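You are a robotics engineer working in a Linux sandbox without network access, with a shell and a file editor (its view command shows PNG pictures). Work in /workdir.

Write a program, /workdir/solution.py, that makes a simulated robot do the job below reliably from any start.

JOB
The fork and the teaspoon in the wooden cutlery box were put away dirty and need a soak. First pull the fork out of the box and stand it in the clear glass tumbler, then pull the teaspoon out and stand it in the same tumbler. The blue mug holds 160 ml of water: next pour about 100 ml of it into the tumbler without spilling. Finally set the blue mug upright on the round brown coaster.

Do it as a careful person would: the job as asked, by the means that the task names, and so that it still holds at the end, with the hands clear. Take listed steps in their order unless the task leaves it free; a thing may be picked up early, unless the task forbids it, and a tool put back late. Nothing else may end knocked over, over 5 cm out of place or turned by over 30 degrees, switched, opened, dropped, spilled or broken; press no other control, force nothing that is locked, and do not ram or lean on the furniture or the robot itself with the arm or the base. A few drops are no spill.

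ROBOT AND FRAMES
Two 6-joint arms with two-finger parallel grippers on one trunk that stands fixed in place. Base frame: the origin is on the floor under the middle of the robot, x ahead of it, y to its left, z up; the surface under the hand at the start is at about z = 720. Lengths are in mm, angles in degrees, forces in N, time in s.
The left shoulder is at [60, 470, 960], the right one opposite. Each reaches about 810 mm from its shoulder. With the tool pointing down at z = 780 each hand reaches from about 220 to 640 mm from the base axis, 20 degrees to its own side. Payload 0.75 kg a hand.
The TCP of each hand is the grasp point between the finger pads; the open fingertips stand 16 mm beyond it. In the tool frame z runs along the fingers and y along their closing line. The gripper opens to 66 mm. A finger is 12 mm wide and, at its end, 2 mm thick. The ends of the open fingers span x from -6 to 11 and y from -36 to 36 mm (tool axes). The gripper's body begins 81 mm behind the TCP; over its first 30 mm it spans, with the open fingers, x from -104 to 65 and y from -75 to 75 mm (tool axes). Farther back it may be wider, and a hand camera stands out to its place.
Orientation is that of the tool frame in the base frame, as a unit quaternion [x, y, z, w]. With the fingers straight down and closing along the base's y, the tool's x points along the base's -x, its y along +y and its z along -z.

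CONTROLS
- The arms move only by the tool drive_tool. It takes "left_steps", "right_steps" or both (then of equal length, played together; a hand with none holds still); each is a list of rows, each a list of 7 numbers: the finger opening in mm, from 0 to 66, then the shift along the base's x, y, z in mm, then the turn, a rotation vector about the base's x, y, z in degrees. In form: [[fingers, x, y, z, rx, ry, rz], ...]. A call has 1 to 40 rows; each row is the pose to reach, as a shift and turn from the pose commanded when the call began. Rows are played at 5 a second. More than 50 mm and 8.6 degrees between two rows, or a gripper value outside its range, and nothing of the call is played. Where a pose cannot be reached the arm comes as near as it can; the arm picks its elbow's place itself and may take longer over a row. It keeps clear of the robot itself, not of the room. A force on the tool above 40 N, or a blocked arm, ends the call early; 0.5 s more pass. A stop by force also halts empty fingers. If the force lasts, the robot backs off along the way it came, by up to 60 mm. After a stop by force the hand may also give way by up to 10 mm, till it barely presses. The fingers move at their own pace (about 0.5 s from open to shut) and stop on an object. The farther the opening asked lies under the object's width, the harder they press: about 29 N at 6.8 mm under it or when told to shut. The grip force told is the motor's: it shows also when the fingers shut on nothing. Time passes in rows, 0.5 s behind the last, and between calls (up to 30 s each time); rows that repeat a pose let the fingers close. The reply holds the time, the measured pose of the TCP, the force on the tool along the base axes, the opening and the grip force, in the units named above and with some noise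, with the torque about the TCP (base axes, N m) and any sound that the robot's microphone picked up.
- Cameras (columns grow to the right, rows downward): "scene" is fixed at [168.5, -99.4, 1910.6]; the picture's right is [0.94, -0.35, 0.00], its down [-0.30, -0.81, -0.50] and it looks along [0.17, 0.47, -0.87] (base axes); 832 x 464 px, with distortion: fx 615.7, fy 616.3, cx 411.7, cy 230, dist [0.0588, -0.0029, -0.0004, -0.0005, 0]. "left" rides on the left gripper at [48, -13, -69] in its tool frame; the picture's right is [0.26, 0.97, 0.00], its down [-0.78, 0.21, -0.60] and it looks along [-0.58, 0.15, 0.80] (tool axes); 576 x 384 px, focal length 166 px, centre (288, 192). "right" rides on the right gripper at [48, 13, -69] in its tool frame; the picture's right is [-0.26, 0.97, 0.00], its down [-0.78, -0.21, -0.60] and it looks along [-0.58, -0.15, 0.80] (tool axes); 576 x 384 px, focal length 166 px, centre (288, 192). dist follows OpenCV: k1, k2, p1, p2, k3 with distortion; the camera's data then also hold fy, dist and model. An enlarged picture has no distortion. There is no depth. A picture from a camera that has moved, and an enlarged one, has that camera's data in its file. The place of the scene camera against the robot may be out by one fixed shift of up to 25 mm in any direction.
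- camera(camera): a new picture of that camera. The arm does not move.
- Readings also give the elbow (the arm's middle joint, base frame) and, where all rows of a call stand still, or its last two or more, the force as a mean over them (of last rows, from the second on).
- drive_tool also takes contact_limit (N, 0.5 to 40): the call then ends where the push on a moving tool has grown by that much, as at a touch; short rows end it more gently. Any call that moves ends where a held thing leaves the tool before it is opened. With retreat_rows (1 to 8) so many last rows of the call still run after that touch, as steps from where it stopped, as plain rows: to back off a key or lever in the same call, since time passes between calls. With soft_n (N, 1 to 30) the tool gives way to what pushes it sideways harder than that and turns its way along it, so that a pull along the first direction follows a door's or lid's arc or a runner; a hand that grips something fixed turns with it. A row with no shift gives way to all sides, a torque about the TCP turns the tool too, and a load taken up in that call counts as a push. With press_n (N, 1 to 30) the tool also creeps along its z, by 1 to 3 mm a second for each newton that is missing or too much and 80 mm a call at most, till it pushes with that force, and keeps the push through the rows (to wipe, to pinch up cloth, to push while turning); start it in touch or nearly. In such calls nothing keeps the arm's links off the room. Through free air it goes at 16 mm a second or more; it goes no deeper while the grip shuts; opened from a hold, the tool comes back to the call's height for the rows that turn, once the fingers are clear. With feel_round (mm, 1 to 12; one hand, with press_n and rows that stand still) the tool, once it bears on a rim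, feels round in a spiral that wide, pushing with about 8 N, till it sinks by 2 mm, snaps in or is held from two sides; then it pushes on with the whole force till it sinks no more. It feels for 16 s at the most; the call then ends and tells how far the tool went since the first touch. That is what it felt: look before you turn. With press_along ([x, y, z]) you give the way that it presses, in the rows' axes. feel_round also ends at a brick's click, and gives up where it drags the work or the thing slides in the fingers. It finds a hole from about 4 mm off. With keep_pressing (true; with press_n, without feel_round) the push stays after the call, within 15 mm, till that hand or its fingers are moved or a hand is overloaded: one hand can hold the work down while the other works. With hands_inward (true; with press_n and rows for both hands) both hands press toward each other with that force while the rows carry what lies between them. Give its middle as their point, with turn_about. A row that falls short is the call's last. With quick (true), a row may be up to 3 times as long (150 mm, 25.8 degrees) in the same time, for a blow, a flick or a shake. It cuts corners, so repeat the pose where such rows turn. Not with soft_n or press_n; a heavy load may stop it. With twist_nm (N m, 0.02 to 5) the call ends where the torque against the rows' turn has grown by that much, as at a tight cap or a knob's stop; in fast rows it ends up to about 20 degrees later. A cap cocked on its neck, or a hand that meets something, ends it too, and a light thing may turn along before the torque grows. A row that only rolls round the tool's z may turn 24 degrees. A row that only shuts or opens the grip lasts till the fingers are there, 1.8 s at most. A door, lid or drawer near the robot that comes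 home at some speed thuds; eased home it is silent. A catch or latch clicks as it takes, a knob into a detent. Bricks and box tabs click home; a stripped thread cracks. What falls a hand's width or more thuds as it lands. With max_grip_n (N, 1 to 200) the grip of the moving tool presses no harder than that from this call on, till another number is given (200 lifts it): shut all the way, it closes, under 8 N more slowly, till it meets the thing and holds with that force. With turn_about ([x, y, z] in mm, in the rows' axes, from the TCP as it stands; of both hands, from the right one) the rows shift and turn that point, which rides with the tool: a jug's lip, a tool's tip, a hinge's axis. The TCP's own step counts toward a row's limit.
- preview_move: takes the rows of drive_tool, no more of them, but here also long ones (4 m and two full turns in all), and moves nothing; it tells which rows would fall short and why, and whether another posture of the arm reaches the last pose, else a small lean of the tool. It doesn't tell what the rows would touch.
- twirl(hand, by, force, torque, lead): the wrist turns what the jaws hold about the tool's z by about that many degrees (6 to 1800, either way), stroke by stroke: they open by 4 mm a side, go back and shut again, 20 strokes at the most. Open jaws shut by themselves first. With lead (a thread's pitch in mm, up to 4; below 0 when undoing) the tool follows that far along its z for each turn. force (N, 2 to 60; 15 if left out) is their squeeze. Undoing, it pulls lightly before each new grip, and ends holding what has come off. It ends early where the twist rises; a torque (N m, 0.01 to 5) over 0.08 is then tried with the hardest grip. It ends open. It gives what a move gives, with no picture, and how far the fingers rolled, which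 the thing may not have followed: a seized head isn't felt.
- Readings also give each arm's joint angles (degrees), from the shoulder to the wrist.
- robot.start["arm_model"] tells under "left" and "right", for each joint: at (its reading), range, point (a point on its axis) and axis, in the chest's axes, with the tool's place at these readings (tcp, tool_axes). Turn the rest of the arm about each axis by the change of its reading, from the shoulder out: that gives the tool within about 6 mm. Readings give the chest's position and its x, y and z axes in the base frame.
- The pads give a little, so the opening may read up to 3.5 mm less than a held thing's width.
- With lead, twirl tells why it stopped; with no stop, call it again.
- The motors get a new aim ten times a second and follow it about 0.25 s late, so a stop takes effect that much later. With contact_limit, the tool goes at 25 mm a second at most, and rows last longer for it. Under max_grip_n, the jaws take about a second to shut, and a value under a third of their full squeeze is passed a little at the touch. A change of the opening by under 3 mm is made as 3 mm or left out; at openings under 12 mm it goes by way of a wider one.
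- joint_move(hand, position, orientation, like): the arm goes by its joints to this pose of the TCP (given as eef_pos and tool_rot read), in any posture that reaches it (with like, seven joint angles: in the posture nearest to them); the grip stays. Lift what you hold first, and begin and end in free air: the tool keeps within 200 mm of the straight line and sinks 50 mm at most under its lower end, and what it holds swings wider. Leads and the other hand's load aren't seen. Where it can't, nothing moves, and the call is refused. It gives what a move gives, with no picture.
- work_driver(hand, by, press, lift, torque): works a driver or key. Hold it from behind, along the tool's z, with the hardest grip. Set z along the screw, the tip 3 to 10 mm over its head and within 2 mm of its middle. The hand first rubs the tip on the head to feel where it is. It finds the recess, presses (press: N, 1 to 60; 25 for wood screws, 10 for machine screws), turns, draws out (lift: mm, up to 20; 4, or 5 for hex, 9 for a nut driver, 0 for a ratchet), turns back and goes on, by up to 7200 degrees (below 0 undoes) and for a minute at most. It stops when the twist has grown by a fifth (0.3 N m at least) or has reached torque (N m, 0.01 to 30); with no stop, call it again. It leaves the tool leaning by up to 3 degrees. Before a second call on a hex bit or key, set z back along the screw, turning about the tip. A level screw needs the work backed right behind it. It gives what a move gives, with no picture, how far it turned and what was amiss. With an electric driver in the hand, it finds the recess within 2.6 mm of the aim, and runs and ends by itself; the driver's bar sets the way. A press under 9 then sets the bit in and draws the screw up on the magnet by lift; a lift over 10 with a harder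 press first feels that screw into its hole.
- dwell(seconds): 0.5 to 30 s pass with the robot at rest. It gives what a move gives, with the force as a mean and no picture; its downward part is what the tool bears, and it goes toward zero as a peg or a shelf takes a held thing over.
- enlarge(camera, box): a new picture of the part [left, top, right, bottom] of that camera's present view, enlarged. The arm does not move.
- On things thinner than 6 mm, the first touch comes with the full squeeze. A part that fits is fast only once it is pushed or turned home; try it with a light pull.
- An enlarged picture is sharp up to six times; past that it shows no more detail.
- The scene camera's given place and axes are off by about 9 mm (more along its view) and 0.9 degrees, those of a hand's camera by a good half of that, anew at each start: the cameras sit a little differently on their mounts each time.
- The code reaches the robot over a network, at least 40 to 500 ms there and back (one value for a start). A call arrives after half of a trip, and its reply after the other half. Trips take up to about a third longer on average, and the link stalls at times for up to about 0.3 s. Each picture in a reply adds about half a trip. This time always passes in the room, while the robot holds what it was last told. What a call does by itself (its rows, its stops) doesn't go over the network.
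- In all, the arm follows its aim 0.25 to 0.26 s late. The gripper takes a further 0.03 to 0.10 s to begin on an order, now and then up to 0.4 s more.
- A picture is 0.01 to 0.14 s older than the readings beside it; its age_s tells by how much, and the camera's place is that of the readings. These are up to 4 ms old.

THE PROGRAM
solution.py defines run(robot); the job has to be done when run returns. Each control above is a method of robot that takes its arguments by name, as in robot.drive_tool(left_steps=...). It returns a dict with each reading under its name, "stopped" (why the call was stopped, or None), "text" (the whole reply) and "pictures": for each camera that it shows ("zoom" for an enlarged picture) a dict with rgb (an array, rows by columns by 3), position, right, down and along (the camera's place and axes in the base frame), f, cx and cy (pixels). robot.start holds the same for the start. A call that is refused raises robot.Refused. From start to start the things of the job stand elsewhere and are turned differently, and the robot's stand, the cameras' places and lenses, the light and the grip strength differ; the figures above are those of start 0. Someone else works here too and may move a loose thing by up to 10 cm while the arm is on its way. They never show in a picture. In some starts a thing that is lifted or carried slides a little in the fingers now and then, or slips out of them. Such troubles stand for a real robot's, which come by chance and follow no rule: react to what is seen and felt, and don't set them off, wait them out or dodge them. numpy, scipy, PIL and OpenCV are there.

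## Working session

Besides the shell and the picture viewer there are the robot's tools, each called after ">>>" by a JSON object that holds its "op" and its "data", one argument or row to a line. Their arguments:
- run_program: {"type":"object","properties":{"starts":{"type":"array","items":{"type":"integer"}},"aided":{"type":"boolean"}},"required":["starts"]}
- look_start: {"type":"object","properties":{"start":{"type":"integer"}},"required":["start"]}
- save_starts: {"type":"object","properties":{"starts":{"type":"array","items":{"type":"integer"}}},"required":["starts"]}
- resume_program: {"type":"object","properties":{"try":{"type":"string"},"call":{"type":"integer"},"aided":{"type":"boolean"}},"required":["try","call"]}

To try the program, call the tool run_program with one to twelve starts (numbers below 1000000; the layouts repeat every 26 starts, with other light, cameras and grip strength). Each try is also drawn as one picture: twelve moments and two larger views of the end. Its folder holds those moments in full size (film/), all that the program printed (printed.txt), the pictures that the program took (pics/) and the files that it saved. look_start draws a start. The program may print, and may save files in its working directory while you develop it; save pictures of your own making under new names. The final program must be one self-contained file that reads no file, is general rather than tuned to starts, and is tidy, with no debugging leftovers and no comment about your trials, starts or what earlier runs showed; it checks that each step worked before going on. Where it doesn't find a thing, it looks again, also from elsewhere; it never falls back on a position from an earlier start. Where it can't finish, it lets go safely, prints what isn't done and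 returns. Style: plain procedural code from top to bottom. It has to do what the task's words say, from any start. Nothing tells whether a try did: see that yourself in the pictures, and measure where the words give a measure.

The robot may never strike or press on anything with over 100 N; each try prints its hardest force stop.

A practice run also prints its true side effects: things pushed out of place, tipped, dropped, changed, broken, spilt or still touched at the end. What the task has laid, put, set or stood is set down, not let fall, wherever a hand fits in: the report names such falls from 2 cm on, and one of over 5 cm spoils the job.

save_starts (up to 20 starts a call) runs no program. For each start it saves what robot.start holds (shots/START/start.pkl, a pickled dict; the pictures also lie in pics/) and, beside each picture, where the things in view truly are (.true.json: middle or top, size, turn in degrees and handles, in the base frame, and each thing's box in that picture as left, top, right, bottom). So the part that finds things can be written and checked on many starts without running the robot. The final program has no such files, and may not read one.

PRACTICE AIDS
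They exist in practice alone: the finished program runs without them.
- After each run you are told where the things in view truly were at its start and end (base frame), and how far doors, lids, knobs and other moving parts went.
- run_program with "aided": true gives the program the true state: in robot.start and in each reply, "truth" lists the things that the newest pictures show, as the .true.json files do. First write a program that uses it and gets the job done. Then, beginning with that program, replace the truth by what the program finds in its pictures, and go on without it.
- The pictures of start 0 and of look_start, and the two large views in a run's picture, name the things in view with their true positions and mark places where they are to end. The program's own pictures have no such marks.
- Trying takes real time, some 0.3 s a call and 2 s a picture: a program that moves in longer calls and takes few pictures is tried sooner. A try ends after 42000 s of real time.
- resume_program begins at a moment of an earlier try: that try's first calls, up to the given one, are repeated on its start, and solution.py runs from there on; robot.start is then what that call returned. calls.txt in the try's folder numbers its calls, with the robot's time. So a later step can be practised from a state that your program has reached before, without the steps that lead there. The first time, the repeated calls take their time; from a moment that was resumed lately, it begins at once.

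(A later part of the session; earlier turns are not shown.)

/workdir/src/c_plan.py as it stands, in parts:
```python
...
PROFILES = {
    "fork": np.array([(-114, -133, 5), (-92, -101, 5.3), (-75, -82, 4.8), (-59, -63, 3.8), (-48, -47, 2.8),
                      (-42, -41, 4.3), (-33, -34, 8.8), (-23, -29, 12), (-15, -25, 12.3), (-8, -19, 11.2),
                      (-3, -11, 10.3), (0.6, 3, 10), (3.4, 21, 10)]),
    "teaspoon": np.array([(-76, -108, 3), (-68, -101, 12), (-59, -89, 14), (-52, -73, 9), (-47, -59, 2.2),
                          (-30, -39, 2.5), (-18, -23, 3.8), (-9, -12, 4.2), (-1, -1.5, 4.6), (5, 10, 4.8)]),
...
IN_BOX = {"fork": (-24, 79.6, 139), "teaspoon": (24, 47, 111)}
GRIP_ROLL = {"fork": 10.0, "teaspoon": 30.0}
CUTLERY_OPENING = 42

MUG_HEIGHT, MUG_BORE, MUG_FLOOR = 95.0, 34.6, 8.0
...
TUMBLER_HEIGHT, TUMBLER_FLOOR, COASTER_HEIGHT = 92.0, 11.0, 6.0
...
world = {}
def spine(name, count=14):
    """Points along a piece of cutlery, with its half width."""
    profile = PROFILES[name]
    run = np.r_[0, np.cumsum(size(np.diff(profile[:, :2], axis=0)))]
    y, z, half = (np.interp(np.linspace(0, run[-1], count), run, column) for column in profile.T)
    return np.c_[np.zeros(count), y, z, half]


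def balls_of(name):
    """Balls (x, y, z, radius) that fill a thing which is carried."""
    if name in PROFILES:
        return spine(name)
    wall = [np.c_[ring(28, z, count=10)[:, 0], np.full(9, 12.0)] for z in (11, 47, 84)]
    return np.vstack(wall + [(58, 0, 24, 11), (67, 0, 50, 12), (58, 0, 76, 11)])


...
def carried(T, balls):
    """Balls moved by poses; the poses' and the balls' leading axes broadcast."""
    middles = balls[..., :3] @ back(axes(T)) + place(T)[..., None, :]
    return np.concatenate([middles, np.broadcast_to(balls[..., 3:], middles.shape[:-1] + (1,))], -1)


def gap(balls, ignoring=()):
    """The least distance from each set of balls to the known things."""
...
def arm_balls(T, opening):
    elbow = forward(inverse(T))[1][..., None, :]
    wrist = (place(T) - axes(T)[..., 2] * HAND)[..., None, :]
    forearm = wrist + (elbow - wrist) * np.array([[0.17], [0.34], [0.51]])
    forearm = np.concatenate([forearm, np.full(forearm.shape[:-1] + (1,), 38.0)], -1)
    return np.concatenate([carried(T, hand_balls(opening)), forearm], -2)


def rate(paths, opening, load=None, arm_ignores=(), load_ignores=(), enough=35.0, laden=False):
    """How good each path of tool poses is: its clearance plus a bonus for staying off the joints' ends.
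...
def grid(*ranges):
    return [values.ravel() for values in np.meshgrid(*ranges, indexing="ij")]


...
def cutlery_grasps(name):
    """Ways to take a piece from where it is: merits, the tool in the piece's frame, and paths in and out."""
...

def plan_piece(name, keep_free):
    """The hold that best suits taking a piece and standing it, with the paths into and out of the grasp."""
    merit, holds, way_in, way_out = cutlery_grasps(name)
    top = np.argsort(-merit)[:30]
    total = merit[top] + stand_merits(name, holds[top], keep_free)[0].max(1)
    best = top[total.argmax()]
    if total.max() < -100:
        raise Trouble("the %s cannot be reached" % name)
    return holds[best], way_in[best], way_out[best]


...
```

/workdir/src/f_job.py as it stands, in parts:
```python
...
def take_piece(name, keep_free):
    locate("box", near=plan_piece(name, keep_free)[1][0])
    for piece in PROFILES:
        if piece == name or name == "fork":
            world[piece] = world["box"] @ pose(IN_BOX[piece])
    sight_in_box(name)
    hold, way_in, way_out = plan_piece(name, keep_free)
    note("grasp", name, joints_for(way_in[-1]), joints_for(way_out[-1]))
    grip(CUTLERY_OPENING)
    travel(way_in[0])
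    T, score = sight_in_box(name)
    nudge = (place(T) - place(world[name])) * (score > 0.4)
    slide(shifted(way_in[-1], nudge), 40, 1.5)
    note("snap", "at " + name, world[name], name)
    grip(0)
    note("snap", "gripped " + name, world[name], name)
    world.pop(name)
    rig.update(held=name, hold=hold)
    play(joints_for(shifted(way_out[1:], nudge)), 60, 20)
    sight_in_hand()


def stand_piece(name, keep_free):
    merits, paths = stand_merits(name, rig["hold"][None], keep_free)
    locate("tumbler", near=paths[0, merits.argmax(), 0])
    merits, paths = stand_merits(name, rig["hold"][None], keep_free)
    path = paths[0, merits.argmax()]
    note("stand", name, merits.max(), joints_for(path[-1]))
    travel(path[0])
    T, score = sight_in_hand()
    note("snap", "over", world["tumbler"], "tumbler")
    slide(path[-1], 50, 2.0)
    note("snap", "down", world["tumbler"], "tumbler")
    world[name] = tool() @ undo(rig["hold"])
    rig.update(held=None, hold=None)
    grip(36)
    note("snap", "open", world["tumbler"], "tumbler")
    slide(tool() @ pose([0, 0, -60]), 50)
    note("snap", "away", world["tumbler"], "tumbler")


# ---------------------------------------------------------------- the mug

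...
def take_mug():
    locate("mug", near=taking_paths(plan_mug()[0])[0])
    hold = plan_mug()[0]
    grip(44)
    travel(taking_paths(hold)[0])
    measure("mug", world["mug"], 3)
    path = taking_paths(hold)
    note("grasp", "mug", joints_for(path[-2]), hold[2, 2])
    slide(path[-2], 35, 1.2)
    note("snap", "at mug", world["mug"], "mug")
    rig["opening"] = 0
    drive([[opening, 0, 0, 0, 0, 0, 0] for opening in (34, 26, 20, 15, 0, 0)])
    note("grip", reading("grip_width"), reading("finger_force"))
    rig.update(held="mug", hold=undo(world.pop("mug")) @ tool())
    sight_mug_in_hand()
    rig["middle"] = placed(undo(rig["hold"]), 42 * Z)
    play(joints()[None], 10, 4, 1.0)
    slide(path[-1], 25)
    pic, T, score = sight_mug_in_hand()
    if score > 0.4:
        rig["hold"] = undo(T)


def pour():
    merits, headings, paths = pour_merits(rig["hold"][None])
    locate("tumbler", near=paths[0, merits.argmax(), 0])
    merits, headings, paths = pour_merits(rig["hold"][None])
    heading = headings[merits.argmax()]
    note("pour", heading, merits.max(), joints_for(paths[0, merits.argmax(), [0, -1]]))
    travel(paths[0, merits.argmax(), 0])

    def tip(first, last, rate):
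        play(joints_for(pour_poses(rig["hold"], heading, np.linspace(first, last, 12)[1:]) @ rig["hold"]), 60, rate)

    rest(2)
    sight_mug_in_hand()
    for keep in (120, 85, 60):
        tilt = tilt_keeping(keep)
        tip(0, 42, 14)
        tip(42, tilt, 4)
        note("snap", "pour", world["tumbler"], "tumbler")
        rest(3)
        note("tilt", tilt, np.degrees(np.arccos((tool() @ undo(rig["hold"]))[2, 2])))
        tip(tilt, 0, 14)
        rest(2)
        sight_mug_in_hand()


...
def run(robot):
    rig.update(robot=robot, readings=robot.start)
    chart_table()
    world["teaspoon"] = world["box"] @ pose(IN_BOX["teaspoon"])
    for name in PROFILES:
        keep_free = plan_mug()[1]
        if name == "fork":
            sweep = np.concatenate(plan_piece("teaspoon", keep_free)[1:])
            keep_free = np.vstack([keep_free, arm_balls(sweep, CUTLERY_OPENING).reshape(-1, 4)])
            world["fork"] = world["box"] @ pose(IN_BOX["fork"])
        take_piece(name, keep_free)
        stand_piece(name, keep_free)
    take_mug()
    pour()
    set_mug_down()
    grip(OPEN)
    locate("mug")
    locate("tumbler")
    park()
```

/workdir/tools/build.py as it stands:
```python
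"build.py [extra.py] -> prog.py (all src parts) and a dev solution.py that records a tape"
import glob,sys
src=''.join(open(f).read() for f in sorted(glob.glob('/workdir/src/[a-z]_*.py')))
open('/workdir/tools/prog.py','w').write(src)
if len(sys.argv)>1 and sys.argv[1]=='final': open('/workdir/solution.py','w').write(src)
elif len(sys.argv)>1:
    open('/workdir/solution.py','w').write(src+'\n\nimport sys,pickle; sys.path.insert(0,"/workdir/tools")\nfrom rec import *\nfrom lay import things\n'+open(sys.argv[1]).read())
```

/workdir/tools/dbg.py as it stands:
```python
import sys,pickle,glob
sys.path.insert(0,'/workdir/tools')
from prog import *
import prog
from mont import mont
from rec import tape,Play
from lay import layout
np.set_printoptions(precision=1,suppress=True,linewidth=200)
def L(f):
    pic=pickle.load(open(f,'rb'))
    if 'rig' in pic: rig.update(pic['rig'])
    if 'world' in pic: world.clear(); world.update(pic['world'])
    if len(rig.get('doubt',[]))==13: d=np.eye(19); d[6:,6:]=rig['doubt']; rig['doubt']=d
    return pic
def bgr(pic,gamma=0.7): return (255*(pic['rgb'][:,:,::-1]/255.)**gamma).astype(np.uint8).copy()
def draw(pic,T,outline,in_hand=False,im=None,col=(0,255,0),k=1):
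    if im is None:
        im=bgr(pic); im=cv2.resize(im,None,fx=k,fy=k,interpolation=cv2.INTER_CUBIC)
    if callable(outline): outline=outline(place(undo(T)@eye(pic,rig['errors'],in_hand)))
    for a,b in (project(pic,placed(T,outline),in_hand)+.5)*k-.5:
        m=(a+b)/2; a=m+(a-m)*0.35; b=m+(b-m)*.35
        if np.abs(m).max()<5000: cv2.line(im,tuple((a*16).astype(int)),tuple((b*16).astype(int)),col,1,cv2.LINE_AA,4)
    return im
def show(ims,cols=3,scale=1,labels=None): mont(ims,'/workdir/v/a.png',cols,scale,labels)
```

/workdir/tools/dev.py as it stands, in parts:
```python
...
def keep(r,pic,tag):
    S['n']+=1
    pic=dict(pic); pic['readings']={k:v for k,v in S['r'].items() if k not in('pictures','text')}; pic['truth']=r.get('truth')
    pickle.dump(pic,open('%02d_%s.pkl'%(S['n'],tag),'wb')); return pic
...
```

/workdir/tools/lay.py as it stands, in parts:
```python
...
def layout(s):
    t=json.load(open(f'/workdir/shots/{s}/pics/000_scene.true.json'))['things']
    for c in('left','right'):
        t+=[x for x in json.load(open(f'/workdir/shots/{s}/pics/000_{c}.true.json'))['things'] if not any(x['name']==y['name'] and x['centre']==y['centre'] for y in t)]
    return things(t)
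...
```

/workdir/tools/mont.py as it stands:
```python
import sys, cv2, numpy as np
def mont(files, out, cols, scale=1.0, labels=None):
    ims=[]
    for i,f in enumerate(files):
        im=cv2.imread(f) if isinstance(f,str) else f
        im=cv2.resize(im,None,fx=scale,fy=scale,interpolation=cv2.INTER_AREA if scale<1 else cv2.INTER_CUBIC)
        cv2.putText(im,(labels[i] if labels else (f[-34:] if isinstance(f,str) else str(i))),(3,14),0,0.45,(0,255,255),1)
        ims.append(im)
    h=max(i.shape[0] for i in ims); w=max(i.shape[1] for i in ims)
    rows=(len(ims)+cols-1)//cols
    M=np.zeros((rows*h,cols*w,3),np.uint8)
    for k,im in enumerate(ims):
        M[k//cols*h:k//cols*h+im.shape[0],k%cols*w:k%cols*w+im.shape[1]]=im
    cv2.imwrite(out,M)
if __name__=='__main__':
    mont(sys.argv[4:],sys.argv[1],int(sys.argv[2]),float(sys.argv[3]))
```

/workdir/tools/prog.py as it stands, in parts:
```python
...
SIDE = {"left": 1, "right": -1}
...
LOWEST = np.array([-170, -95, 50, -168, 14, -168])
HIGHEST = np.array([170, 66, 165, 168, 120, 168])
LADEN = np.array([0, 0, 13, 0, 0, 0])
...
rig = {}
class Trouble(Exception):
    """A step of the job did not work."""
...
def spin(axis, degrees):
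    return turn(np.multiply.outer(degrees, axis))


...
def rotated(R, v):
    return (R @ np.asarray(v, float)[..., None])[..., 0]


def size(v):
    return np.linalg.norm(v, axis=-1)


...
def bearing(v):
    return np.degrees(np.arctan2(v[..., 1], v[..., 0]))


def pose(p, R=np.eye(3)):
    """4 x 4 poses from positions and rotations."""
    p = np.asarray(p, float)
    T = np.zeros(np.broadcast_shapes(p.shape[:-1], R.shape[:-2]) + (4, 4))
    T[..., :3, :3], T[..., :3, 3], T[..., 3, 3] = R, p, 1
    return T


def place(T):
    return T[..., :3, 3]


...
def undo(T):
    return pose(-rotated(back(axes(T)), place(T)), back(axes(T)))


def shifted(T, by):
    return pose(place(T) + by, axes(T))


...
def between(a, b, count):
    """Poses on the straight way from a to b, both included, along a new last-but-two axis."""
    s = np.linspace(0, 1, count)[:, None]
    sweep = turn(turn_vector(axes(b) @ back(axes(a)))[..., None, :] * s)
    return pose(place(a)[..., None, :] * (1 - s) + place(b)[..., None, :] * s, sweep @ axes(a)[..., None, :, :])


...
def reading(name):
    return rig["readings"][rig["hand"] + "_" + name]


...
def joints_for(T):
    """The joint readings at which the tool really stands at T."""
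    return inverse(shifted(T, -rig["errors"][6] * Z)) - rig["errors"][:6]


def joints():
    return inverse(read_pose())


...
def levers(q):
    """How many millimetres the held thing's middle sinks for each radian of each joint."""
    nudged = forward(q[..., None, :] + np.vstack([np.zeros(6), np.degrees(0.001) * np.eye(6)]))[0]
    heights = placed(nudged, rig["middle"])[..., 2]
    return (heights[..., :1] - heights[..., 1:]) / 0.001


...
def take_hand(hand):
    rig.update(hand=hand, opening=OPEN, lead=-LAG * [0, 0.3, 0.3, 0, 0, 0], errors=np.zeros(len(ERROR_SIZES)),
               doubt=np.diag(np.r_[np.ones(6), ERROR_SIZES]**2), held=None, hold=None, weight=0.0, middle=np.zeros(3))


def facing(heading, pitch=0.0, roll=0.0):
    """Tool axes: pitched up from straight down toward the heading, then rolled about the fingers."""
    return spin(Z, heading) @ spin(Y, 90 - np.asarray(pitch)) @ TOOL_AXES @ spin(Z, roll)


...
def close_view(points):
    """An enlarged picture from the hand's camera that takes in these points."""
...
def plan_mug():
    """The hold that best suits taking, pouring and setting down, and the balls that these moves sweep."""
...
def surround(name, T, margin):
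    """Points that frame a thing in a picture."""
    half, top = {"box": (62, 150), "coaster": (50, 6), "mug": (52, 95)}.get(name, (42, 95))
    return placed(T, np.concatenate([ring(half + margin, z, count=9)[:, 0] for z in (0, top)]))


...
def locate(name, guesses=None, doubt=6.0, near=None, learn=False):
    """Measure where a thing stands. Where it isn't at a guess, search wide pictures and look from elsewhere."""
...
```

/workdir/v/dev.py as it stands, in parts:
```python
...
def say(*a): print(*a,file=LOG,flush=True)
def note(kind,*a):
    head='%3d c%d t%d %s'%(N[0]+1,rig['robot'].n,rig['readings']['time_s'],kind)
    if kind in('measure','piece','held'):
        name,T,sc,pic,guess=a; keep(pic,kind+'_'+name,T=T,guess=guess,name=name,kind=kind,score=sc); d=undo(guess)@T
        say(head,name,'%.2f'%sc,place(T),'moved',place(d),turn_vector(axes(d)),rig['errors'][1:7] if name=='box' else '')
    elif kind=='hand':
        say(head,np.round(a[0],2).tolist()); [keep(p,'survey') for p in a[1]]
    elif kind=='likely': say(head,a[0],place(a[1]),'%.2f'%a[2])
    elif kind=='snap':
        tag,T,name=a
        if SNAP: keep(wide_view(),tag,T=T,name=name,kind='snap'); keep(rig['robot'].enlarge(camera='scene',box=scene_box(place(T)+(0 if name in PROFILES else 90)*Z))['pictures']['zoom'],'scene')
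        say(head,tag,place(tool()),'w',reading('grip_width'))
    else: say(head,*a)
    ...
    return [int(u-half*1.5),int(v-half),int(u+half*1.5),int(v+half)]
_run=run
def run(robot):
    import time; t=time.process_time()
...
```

View /workdir/v/a.png

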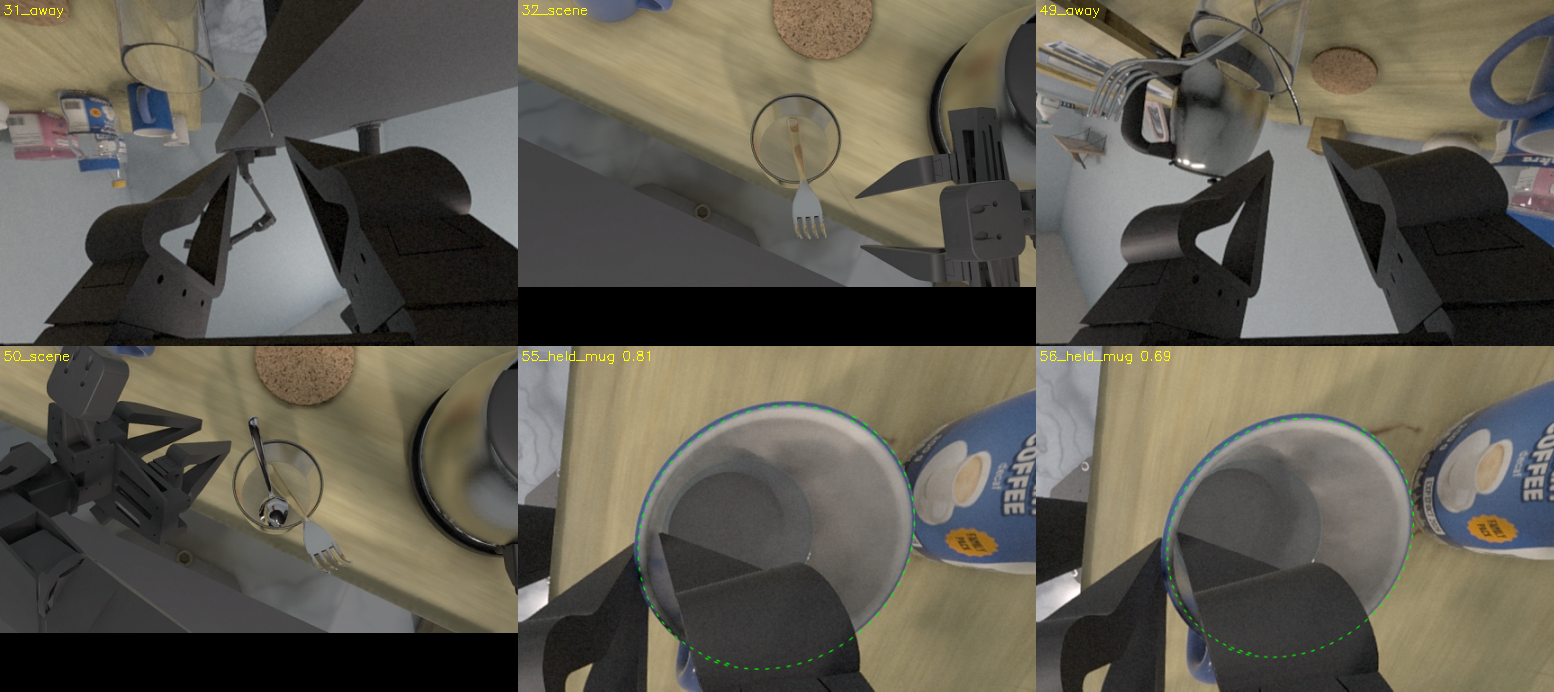

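```bash
cd /workdir && python3 - <<'EOF'
p='src/c_plan.py'; s=open(p).read()
a=s.index('def plan_piece(name, keep_free):')
s=s[:a]+'''def leaning(name, toward, roll, lean, foot):
    """Poses of a piece that leans in the tumbler toward a bearing, its foot given along and across that bearing."""
    points = spine(name, 60)[:, :3]
    chord = points[np.argmax(size(points - points[0]) > 95)] - points[0]
    R = spin(Z, toward - 90) @ spin(X, -lean) @ spin(Z, roll) @ spin(X, np.degrees(np.arctan2(chord[1], chord[2])))
    return pose(place(world["tumbler"]) + rotated(spin(Z, toward), foot) - rotated(R, points[0]), R)


def stands(name):
    """Ways for a piece to go into the tumbler, as its poses from above the rim down to the floor, and their merits.

    A good way leaves the piece clear of the moves that are still to come.
    """
    toward, roll = grid(np.arange(0, 360, 15), STAND_ROLLS[name])
    ways = between(leaning(name, toward, roll, 32, [0, 0, TUMBLER_HEIGHT + 30]),
                   leaning(name, toward, roll, 32, [-20, 0, TUMBLER_FLOOR + 2]), 5)
    resting = carried(leaning(name, toward, roll, 40, [-29, 0, TUMBLER_FLOOR + 2]), spine(name)[7::2])

    def spare(balls):
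        balls = balls.reshape(-1, 4)
        return (size(resting[:, :, None, :3] - balls[:, :3]) - balls[:, 3] - resting[:, :, None, 3]).min((1, 2))

    plans = mug_plans()
    merit = np.max([1.5 * np.minimum(spare(swept), 30) + 0.5 * (worth - plans[0][0]) for worth, _, swept in plans], 0)
    if name == "fork":
        worth, _, way_in, way_out = cutlery_grasps("teaspoon")
        merit += np.minimum(spare(arm_balls(np.concatenate([way_in, way_out], 1)[worth.argmax()], CUTLERY_OPENING)), 30)
    merit += 1.5 * np.minimum(gap(carried(ways, spine(name)), [name, "tumbler", "table"]).min(-1), 8)
    return ways, merit - 7 * np.abs(np.sin(np.radians(roll)))


def stand_merits(name, holds):
    """Merits of each hold with each way into the tumbler, and the tool's paths."""
    ways, worth = stands(name)
    paths = ways[None] @ holds[:, None, None]
    away = paths[:, :, -1:] @ pose([0, 0, -60])
    return worth + 1.5 * rate(np.concatenate([paths, away], 2), 36, arm_ignores=[name], enough=20), paths


def plan_piece(name):
    """The hold that best suits taking a piece and standing it, with the paths into and out of the grasp."""
    merit, holds, way_in, way_out = cutlery_grasps(name)
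    top = np.argsort(-merit)[:20]
    total = 1.5 * merit[top] + stand_merits(name, holds[top])[0].max(1)
    best = top[total.argmax()]
    if total.max() < -300:
        raise Trouble("the %s cannot be reached" % name)
    return holds[best], way_in[best], way_out[best]


def mug_holds():
    """Ways to pinch the mug's rim: the tool in the mug's frame, the mug on the side of the hand's camera."""
    around, slant = grid(np.r_[-140:-39:10, 40:141:10], [-38, -26, -13, 0, 13, 26, 38])
    R = spin(Z, around) @ spin(X, slant) @ facing(-90 * SIDE[rig["hand"]])
    return pose(rotated(spin(Z, around), [36.8, 0, MUG_HEIGHT - 14]), R) @ pose([-4, 0, 0]), slant


def pour_poses(hold, heading, tilt):
    """The mug's poses with its lip, opposite the fingers, over the tumbler and pointing along the heading."""
    lip = bearing(-place(hold @ pose([4, 0, 0])))
    heading, tilt, lip = np.broadcast_arrays(heading, tilt, lip)
    R = spin(Z, heading) @ spin(Y, tilt) @ spin(Z, -lip)
    height = np.interp(tilt, [0, 20, 35, 45, 55, 70, 90], [122, 92, 62, 44, 33, 23, 16])
    spot = place(world["tumbler"]) + rotated(spin(Z, heading), [-13, 0, 0]) + (TUMBLER_HEIGHT + height)[..., None] * Z
    return pose(spot - rotated(R, rotated(spin(Z, lip), [37, 0, MUG_HEIGHT])), R)


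def pour_merits(holds):
    tilts = np.array([0, 18, 36, 52, 66, 80.0])
    paths = pour_poses(holds[:, None, None], HEADINGS[:, None], tilts) @ holds[:, None, None]
    load = carried(undo(holds), balls_of("mug"))[:, None]
    return rate(paths, 4, load, ["mug"], ["mug", "tumbler"], laden=True), paths


def setting_merits(holds):
    mugs = pose(place(world["coaster"]) + COASTER_HEIGHT * Z, spin(Z, HEADINGS))
    paths = between(shifted(mugs, 60 * Z), mugs, 3) @ holds[:, None, None]
    paths = np.concatenate([paths, paths[:, :, -1:] @ pose([0, 0, -50])], 2)
    load = carried(undo(holds), balls_of("mug"))[:, None]
    return np.minimum(rate(paths[:, :, :3], 4, load, ["mug"], ["mug", "coaster", "table"], laden=True),
                      rate(paths[:, :, 2:], 30, arm_ignores=["mug"])), paths


def taking_paths(holds):
    grasps = world["mug"] @ holds
    return np.concatenate([between(grasps @ pose([0, 0, -55]), grasps, 3), shifted(grasps, 35 * Z)[..., None, :, :]], -3)


def mug_plans():
    """For each heading of the pour, best first: the merit, the best hold on the mug, and the balls that it sweeps."""
    holds, slant = mug_holds()
    taking = rate(taking_paths(holds), 44, arm_ignores=["mug"], laden=True)
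    top = np.argsort(0.3 * np.abs(slant) - taking)[:40]
    holds, slant, taking = holds[top], slant[top], taking[top]
    (pouring, pours), (setting, sets) = pour_merits(holds), setting_merits(holds)
    parts = np.broadcast_arrays(taking[:, None], pouring, setting.max(1)[:, None])
    merit = np.sum(parts, 0) + np.min(parts, 0) - 0.3 * np.abs(slant[:, None])
    plans = []
    for way, best in enumerate(merit.argmax(0)):
        if merit[best, way] > 0:
            swept = np.concatenate([taking_paths(holds[best]), pours[best, way], sets[best, setting[best].argmax()]])
            balls = np.concatenate([arm_balls(swept, 30), carried(swept @ undo(holds[best]), balls_of("mug"))], 1)
            plans.append((merit[best, way], holds[best], balls))
    if not plans:
        raise Trouble("there is no way to take the mug, pour and set it down")
    return sorted(plans, key=lambda plan: -plan[0])
'''
s=s.replace('CUTLERY_OPENING = 42\n','STAND_ROLLS = {"fork": [0, 30, 150, 180, -150, -30], "teaspoon": [0, 35, 70, 135, 180, -135, -70, -35]}\nCUTLERY_OPENING = 42\nHEADINGS = np.arange(0, 360, 10.0)\n')
open(p,'w').write(s)
EOF
cat > v/t6.py <<'EOF'
import sys,time; sys.path.insert(0,'tools')
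from dbg import *
def setup(s):
    W=layout(s); take_hand('left' if s==0 else 'right'); world.clear()
    if s==24: W['kettle']=(378,-316,0)
    P=lambda n,yaw=0:pose([*W[n][:2],720],spin(Z,yaw))
    f=P('fork',W['teaspoon'][2]+91); world['box']=world['wall']=f@pose([24,-23,0]); world['table']=pose([0,0,720])
    for n in('tumbler','coaster','kettle'):
        if n in W: world[n]=P(n)
    if 'coffee jar' in W: world['jar']=P('coffee jar')
    world['mug']=P('mug',W['mug'][2])
    for n in PROFILES: world[n]=world['box']@pose(IN_BOX[n])
def cr(path,op,ign,load=None,lign=(),laden=0):
    q=joints_for(path); c=gap(arm_balls(path,op),ign).min()
    if load is not None: c=min(c,gap(carried(path,load),lign).min())
    return '%2.0f/%2.0f'%(min(c,99),np.minimum(q-LOWEST-laden*LADEN,HIGHEST-q).min())
if __name__=='__main__':
  for s in map(int,sys.argv[1:]) if sys.argv[1:] else range(26):
    if s in(13,23): continue
    setup(s); t=time.time(); out='%2d'%s
    try:
      for n in PROFILES:
        hold,wi,wo=plan_piece(n); out+=' | %s g%s'%(n[:4],cr(np.concatenate([wi,wo]),42,[n])); world.pop(n)
        sm,paths=stand_merits(n,hold[None]); j=sm.argmax(); R=STAND_ROLLS[n]
        out+=' s%s lean%4d/%4d'%(cr(paths[0,j],36,[n]),j//len(R)*15,R[j%len(R)])
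        world[n]=leaning(n,j//len(R)*15,180*(abs(R[j%len(R)])>90),40,[-29,0,13])
      hold=mug_plans()[0][1]; pm,pp=pour_merits(hold[None]); sm,sp=setting_merits(hold[None]); load=carried(undo(hold),balls_of('mug'))
      out+=' | mug g%s sl%3.0f pour %s hd%4d set %s'%(cr(taking_paths(hold),44,['mug'],laden=1),np.degrees(np.arccos(-hold[2,2])),cr(pp[0,pm.argmax()],4,['mug'],load,['mug','tumbler'],1),HEADINGS[pm.argmax()],cr(sp[0,sm.argmax(),:3],4,['mug'],load,['mug','coaster','table'],1))
      print(out,joints_for(pp[0,pm.argmax(),-1]).round(),'%.1fs'%(time.time()-t))
    except Trouble as e: print(out,e)
EOF
python3 tools/build.py; python3 v/t6.py
```

```text
 0 | fork g36/16 s26/29 lean 330/   0 | teas g15/16 s24/24 lean 285/ 180 | mug g55/28 sl 13 pour 18/17 hd 240 set 55/18 [-55.  19. 145.  76.  84. -77.] 3.2s
 1 | fork g33/ 5 s21/18 lean 240/ 150 | teas g11/ 5 s12/21 lean 315/  70 | mug g26/ 4 sl 38 pour 18/10 hd 200 set 55/21 [ 82.  33. 113. -77.  89.  51.] 1.9s
 2 | fork g35/25 s22/18 lean 240/ 150 | teas g15/14 s23/36 lean  90/   0 | mug g52/22 sl 13 pour 28/22 hd 170 set 52/16 [ 72.  20. 143. -82.  82.  71.] 2.5s
 3 | fork g34/11 s38/24 lean 285/ 150 | teas g17/ 8 s13/36 lean   0/  70 | mug g42/11 sl 38 pour 21/22 hd 260 set 25/11 [  74.   22.  140. -145.   67.   74.] 1.9s
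 4 | fork g36/22 s34/20 lean 225/   0 | teas g15/15 s22/20 lean  60/   0 | mug g35/21 sl 13 pour 31/19 hd 140 set 54/22 [ 73.  33. 112. -55. 101.  59.] 3.0s
 5 | fork g34/12 s44/16 lean  75/   0 | teas g11/10 s23/26 lean 135/  70 | mug g19/ 9 sl 38 pour 28/ 2 hd 130 set 35/15 [ 79.  33. 112. -85.  84.  62.] 1.5s
 6 | fork g35/24 s39/18 lean 240/ 150 | teas g16/15 s25/40 lean 105/   0 | mug g40/14 sl 13 pour 23/22 hd 170 set 44/23 [ 67.  28. 122. -85.  82.  58.] 2.0s
 7 | fork g35/15 s21/19 lean 240/ 150 | teas g12/12 s27/32 lean  75/  35 | mug g36/20 sl 13 pour 28/33 hd 170 set 55/20 [ 73.  26. 128. -81.  84.  62.] 2.9s
 8 | fork g34/13 s55/17 lean 225/   0 | teas g13/15 s28/14 lean  45/  35 | mug g55/21 sl 13 pour 21/15 hd 120 set 43/ 0 [ 56.  48.  78. -74.  95.  41.] 1.5s
 9 | fork g36/15 s31/14 lean 195/   0 | teas g15/16 s23/17 lean  45/ 180 | mug g40/18 sl  0 pour 31/ 6 hd 110 set 39/17 [ 73.  39.  99. -41. 114.  63.] 2.7s
10 | fork g35/18 s55/27 lean 210/   0 | teas g12/14 s26/18 lean  60/   0 | mug g44/20 sl 13 pour 35/17 hd 140 set 50/24 [ 67.  40.  95. -61. 103.  49.] 2.8s
11 | fork g35/25 s24/16 lean 225/   0 | teas g15/20 s23/18 lean  60/   0 | mug g55/19 sl  0 pour 13/14 hd 120 set 37/30 [ 78.  32. 114. -44. 106.  67.] 2.9s
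12 | fork g35/27 s36/17 lean 240/ 150 | teas g16/17 s22/23 lean 180/ 180 | mug g28/32 sl 26 pour 30/16 hd 170 set 42/29 [ 67.  33. 112. -74.  90.  52.] 2.0s
14 | fork g35/16 s47/21 lean  75/   0 | teas g17/12 s28/16 lean 240/  35 | mug g34/14 sl 26 pour 25/18 hd 140 set 41/20 [ 74.  32. 114. -87.  81.  60.] 1.9s
15 | fork g36/23 s32/16 lean 210/   0 | teas g16/16 s24/17 lean  60/   0 | mug g36/10 sl 13 pour 27/23 hd 150 set 38/25 [ 75.  32. 113. -61.  97.  57.] 2.6s
16 | fork g35/23 s38/32 lean 225/   0 | teas g16/16 s26/36 lean  75/  35 | mug g26/17 sl  0 pour 28/17 hd 140 set 55/10 [ 79.  42.  91. -63. 103.  49.] 2.3s
17 | fork g35/17 s27/17 lean 195/  30 | teas g17/13 s23/21 lean 255/  70 | mug g55/16 sl 38 pour 28/12 hd 160 set 55/16 [ 74.  37. 104. -50. 108.  55.] 2.3s
18 | fork g36/23 s22/18 lean 195/ 180 | teas g15/16 s23/19 lean  45/ 180 | mug g39/22 sl 13 pour 15/15 hd 140 set 39/16 [ 78.  34. 110. -50. 105.  60.] 2.9s
19 | fork g36/19 s20/17 lean 210/   0 | teas g15/16 s25/18 lean  60/   0 | mug g39/29 sl 13 pour 26/24 hd 150 set 51/16 [ 74.  32. 114. -62.  96.  58.] 2.5s
20 | fork g35/15 s23/33 lean 255/ 150 | teas g17/15 s16/35 lean 210/ 180 | mug g51/26 sl 38 pour 29/10 hd 220 set 55/17 [  53.   27.  129. -123.   68.   63.] 1.7s
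21 | fork g35/16 s32/16 lean 210/   0 | teas g12/14 s21/40 lean  60/  35 | mug g34/17 sl 26 pour 29/ 9 hd 150 set 45/19 [ 76.  42.  93. -51. 111.  52.] 2.6s
22 | fork g35/18 s55/36 lean  75/   0 | teas g17/15 s25/23 lean 240/  70 | mug g55/13 sl 13 pour 32/20 hd 160 set 36/29 [ 69.  24. 132. -99.  75.  68.] 2.5s
24 | fork g34/14 s25/17 lean 135/   0 | teas g17/ 8 s21/29 lean 285/ 135 | mug g15/ 3 sl 38 pour 11/ 9 hd 250 set 37/ 5 [  67.   26.  129. -140.   63.   68.] 0.9s
25 | fork g34/15 s35/17 lean 240/  30 | teas g12/12 s20/30 lean  15/ 135 | mug g37/25 sl 13 pour 24/ 0 hd 340 set 29/13 [ 24.  56.  63.  64. 113. 141.] 1.4s
```

```bash
cd /workdir && python3 - <<'EOF'
p='src/f_job.py'; s=open(p).read()
s=s.replace('(name, keep_free)','(name)').replace('[None], keep_free)','[None])')
s=s.replace('plan_mug()[0]','mug_plans()[0][1]').replace('merits, headings, paths = pour_merits','merits, paths = pour_merits').replace('headings[merits','HEADINGS[merits')
a=s.index('    world["teaspoon"] = world["box"] @ pose(IN_BOX["teaspoon"])'); b=s.index('        take_piece(name)')
s=s[:a]+'''    world.update({name: world["box"] @ pose(IN_BOX[name]) for name in PROFILES})
    for name in PROFILES:
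'''+s[b:]
s=s.replace('''    note("snap", "away", world["tumbler"], "tumbler")
''','''    note("snap", "away", world["tumbler"], "tumbler")
    locate("tumbler")
    note("pic", "stood " + name, close_view(surround("tumbler", shifted(world["tumbler"], 30 * Z), 65)))
''')
s=s.replace('''    note("snap", "open", world["tumbler"], "tumbler")
''','').replace('''    note("snap", "over", world["tumbler"], "tumbler")
''','').replace('''    note("snap", "gripped " + name, world[name], name)
''','')
open(p,'w').write(s)
p='v/dev.py'; s=open(p).read()
s=s.replace("    elif kind=='likely'","    elif kind=='pic': keep(a[1],a[0]); say(head,a[0])\n    elif kind=='likely'")
s=s.replace("_run=run\n",'''_follow=follow
def follow(path,*a,**k):
    st=_follow(path,*a,**k)
    if st or rig['held']=='mug': say('     c%d follow'%rig['robot'].n,st and 'STOP' or '','err',path[-1]-joints(),'lever',levers(joints()).round(),'F',np.array(reading('force')).round(),'q',joints().round(),'w',reading('grip_width'),reading('finger_force'))
    return st
_run=run
''')
open(p,'w').write(s)
EOF
python3 tools/build.py v/dev.py
```

```text
(no output)
```

>>> {"op": "run_program", "data": {
  "starts": [3,0,9]
}}

```text
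start 3: the program crashed; ended at 415 s after 242 calls; force stops 0; side effects: spilled 23 ml or g; something was spilt; picture: runs/024_start3/film.png
truly, at the start (base frame, mm): fork middle [623.0, -145.0, 804.0], turned 89.0 degrees; tumbler middle [276.0, -129.0, 766.0], turned 14.0 degrees; teaspoon middle [670.0, -159.0, 784.0], turned -92.0 degrees; mug middle [352.0, 88.0, 767.0], turned -93.0 degrees; coaster middle [416.0, -98.0, 723.0], turned -16.0 degrees; kettle lid middle [390.0, -317.0, 935.0], turned to -0.0 degrees (shut 0.0, open 82.0); lid middle [481.0, 153.0, 873.0], turned -81.0 degrees; kettle middle [366.0, -329.0, 835.0], turned -151.0 degrees; coffee jar middle [481.0, 153.0, 801.0], turned -81.0 degrees; lid middle [513.0, 293.0, 930.0], turned -91.0 degrees; kettle switch middle [300.0, -366.0, 757.0], turned to -0.0 degrees (shut 0.0, open 14.0); kettle base middle [392.0, -314.0, 730.0], turned -91.0 degrees; mug middle [333.0, 268.0, 767.0], turned -91.0 degrees; water bottle middle [513.0, 293.0, 826.0], turned -91.0 degrees; sugar bowl lid middle [626.0, 111.0, 796.0], turned -71.0 degrees; sugar bowl middle [626.0, 111.0, 752.0], turned -71.0 degrees
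truly, at the end (base frame, mm): fork middle [285.0, -153.0, 810.0], turned -47.0 degrees; tumbler middle [274.0, -123.0, 766.0], turned 12.0 degrees; teaspoon middle [259.0, -127.0, 789.0], turned 31.0 degrees; mug middle [417.0, -90.0, 773.0], turned 180.0 degrees; coaster middle [416.0, -98.0, 723.0], turned -16.0 degrees; lid middle [481.0, 153.0, 873.0], turned -81.0 degrees; coffee jar middle [481.0, 153.0, 801.0], turned -81.0 degrees; kettle lid middle [390.0, -317.0, 935.0], turned to -0.0 degrees (shut 0.0, open 82.0); lid middle [513.0, 293.0, 930.0], turned -91.0 degrees; kettle middle [366.0, -329.0, 835.0], turned -151.0 degrees; mug middle [333.0, 268.0, 767.0], turned -91.0 degrees; sugar bowl lid middle [626.0, 111.0, 796.0], turned -71.0 degrees; kettle base middle [392.0, -314.0, 730.0], turned -91.0 degrees; water bottle middle [513.0, 293.0, 826.0], turned -91.0 degrees; sugar bowl middle [626.0, 111.0, 752.0], turned -71.0 degrees; cutlery box middle [640.0, -164.0, 767.0], turned -95.0 degrees
truly, parts that move: kettle lid turns from 0 (shut) to 82 (open) degrees: -0 at the start, -0 to -0 on the way, -0 at the end; kettle switch turns from 0 (shut) to 14 (open) degrees: -0 at the start, -0 to -0 on the way, -0 at the end
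Traceback (most recent call last):
  File "solution.py", line 1212, in run
    try: _run(Rec(robot))
         ~~~~^^^^^^^^^^^^
  File "solution.py", line 1172, in run
    locate("tumbler")
    ~~~~~~^^^^^^^^^^^
  File "solution.py", line 956, in locate
    raise Trouble("the %s was not found" % name)
<run_path>.Trouble: the tumbler was not found

start 0: the program ran to its end; ended at 433 s after 234 calls; force stops 0; side effects: spilled 34 ml or g; something was spilt; picture: runs/024_start0/film.png
truly, at the start (base frame, mm): fork middle [621.0, 496.0, 804.0], turned 96.0 degrees; tumbler middle [307.0, 390.0, 766.0], turned -58.0 degrees; teaspoon middle [669.0, 487.0, 784.0], turned -86.0 degrees; mug middle [272.0, 622.0, 767.0], turned 57.0 degrees; coaster middle [447.0, 511.0, 723.0], turned 102.0 degrees; kettle lid middle [416.0, 215.0, 935.0], turned to -0.0 degrees (shut 0.0, open 82.0); silver pickup picture middle [454.0, -413.0, 720.0], its own corners [[326.0, -317.0, 720.0], [327.0, -512.0, 720.0], [582.0, -510.0, 720.0], [581.0, -315.0, 720.0]], 100% lying open; purple brochure page middle [475.0, -423.0, 720.0], its own corners [[336.0, -530.0, 720.0], [625.0, -516.0, 720.0], [615.0, -316.0, 720.0], [326.0, -331.0, 721.0]], 100% lying open; black pickup picture middle [487.0, -427.0, 721.0], its own corners [[349.0, -546.0, 720.0], [644.0, -518.0, 720.0], [625.0, -309.0, 720.0], [329.0, -337.0, 721.0]], 100% lying open; lid middle [448.0, 777.0, 873.0], turned -75.0 degrees; kettle middle [394.0, 200.0, 835.0], turned -145.0 degrees; large picture frame middle [475.0, -737.0, 727.0], turned 98.0 degrees; grey frame glass middle [475.0, -737.0, 727.0], turned 98.0 degrees; spotted backing board middle [475.0, -737.0, 724.0], turned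 98.0 degrees
truly, at the end (base frame, mm): fork middle [337.0, 386.0, 809.0], turned -20.0 degrees; tumbler middle [307.0, 391.0, 766.0], turned -58.0 degrees; teaspoon middle [296.0, 401.0, 786.0], turned -66.0 degrees; mug middle [457.0, 514.0, 773.0], turned 3.0 degrees; coaster middle [447.0, 509.0, 723.0], turned 102.0 degrees; kettle lid middle [416.0, 215.0, 935.0], turned to -0.0 degrees (shut 0.0, open 82.0); lid middle [448.0, 777.0, 873.0], turned -75.0 degrees; kettle middle [394.0, 200.0, 835.0], turned -145.0 degrees
truly, parts that move: kettle lid turns from 0 (shut) to 82 (open) degrees: -0 at the start, -0 to -0 on the way, -0 at the end; kettle switch turns from 0 (shut) to 14 (open) degrees: -0 at the start, -0 to -0 on the way, -0 at the end

start 9: the program crashed; ended at 269 s after 151 calls; force stops 1, the hardest at 42 N; side effects: mug is still touched; picture: runs/024_start9/film.png
truly, at the start (base frame, mm): fork middle [569.0, -257.0, 804.0], turned 86.0 degrees; tumbler middle [241.0, -202.0, 766.0], turned 38.0 degrees; teaspoon middle [615.0, -274.0, 784.0], turned -95.0 degrees; mug middle [242.0, -25.0, 767.0], turned -87.0 degrees; coaster middle [405.0, -92.0, 723.0], turned 108.0 degrees; lid middle [443.0, 48.0, 873.0], turned -84.0 degrees; kettle lid middle [325.0, -455.0, 935.0], turned to -0.0 degrees (shut 0.0, open 82.0); coffee jar middle [443.0, 48.0, 801.0], turned -84.0 degrees; mug middle [301.0, 170.0, 767.0], turned -94.0 degrees; water bottle middle [482.0, 186.0, 826.0], turned -94.0 degrees; kettle middle [301.0, -466.0, 835.0], turned -154.0 degrees; sugar bowl lid middle [585.0, -1.0, 796.0], turned -74.0 degrees; sugar bowl middle [585.0, -1.0, 752.0], turned -74.0 degrees; lid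 middle [606.0, 158.0, 827.0], turned -89.0 degrees; tea tin middle [606.0, 158.0, 776.0], turned -89.0 degrees; kettle base middle [328.0, -453.0, 730.0], turned -94.0 degrees
truly, at the end (base frame, mm): fork middle [213.0, -211.0, 809.0], turned -152.0 degrees; tumbler middle [241.0, -202.0, 766.0], turned 38.0 degrees; teaspoon middle [254.0, -193.0, 786.0], turned -125.0 degrees; mug middle [118.0, -362.0, 957.0], turned 28.0 degrees; coaster middle [405.0, -92.0, 723.0], turned 108.0 degrees; kettle lid middle [325.0, -455.0, 935.0], turned to -0.0 degrees (shut 0.0, open 82.0); kettle middle [301.0, -466.0, 835.0], turned -154.0 degrees; kettle base middle [328.0, -453.0, 730.0], turned -94.0 degrees
truly, parts that move: kettle lid turns from 0 (shut) to 82 (open) degrees: -0 at the start, -0 to -0 on the way, -0 at the end; kettle switch turns from 0 (shut) to 14 (open) degrees: -0 at the start, -0 to -0 on the way, -0 at the end
   [151 t=269] ['stops so far: 1, the hardest at 42 N', 'stopped in row 22 (right hand): the force on the tool passed its limit at 42 N (the readings are from after the stop); the commanded pose is now the measured one']
Traceback (most recent call last):
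  File "solution.py", line 1212, in run
    try: _run(Rec(robot))
         ~~~~^^^^^^^^^^^^
  File "solution.py", line 1168, in run
    pour()
    ~~~~^^
  File "solution.py", line 1122, in pour
    locate("tumbler", near=paths[0, merits.argmax(), 0])
    ~~~~~~^^^^^^^^^^^^^^^^^^^^^^^^^^^^^^^^^^^^^^^^^^^^^^
  File "solution.py", line 947, in locate
    travel(used[-1])
    ~~~~~~^^^^^^^^^^
  File "solution.py", line 897, in travel
    play(joints_for(ways[merits.argmax(), 1:]), *pace())
    ~~~~^^^^^^^^^^^^^^^^^^^^^^^^^^^^^^^^^^^^^^^^^^^^^^^^
  File "solution.py", line 865, in play
    raise Trouble("a move ended early: " + stopped)
<run_path>.Trouble: a move ended early: stopped in row 22 (right hand): the force on the tool passed its limit at 42 N (the readings are from after the stop); the commanded pose is now the measured one
```

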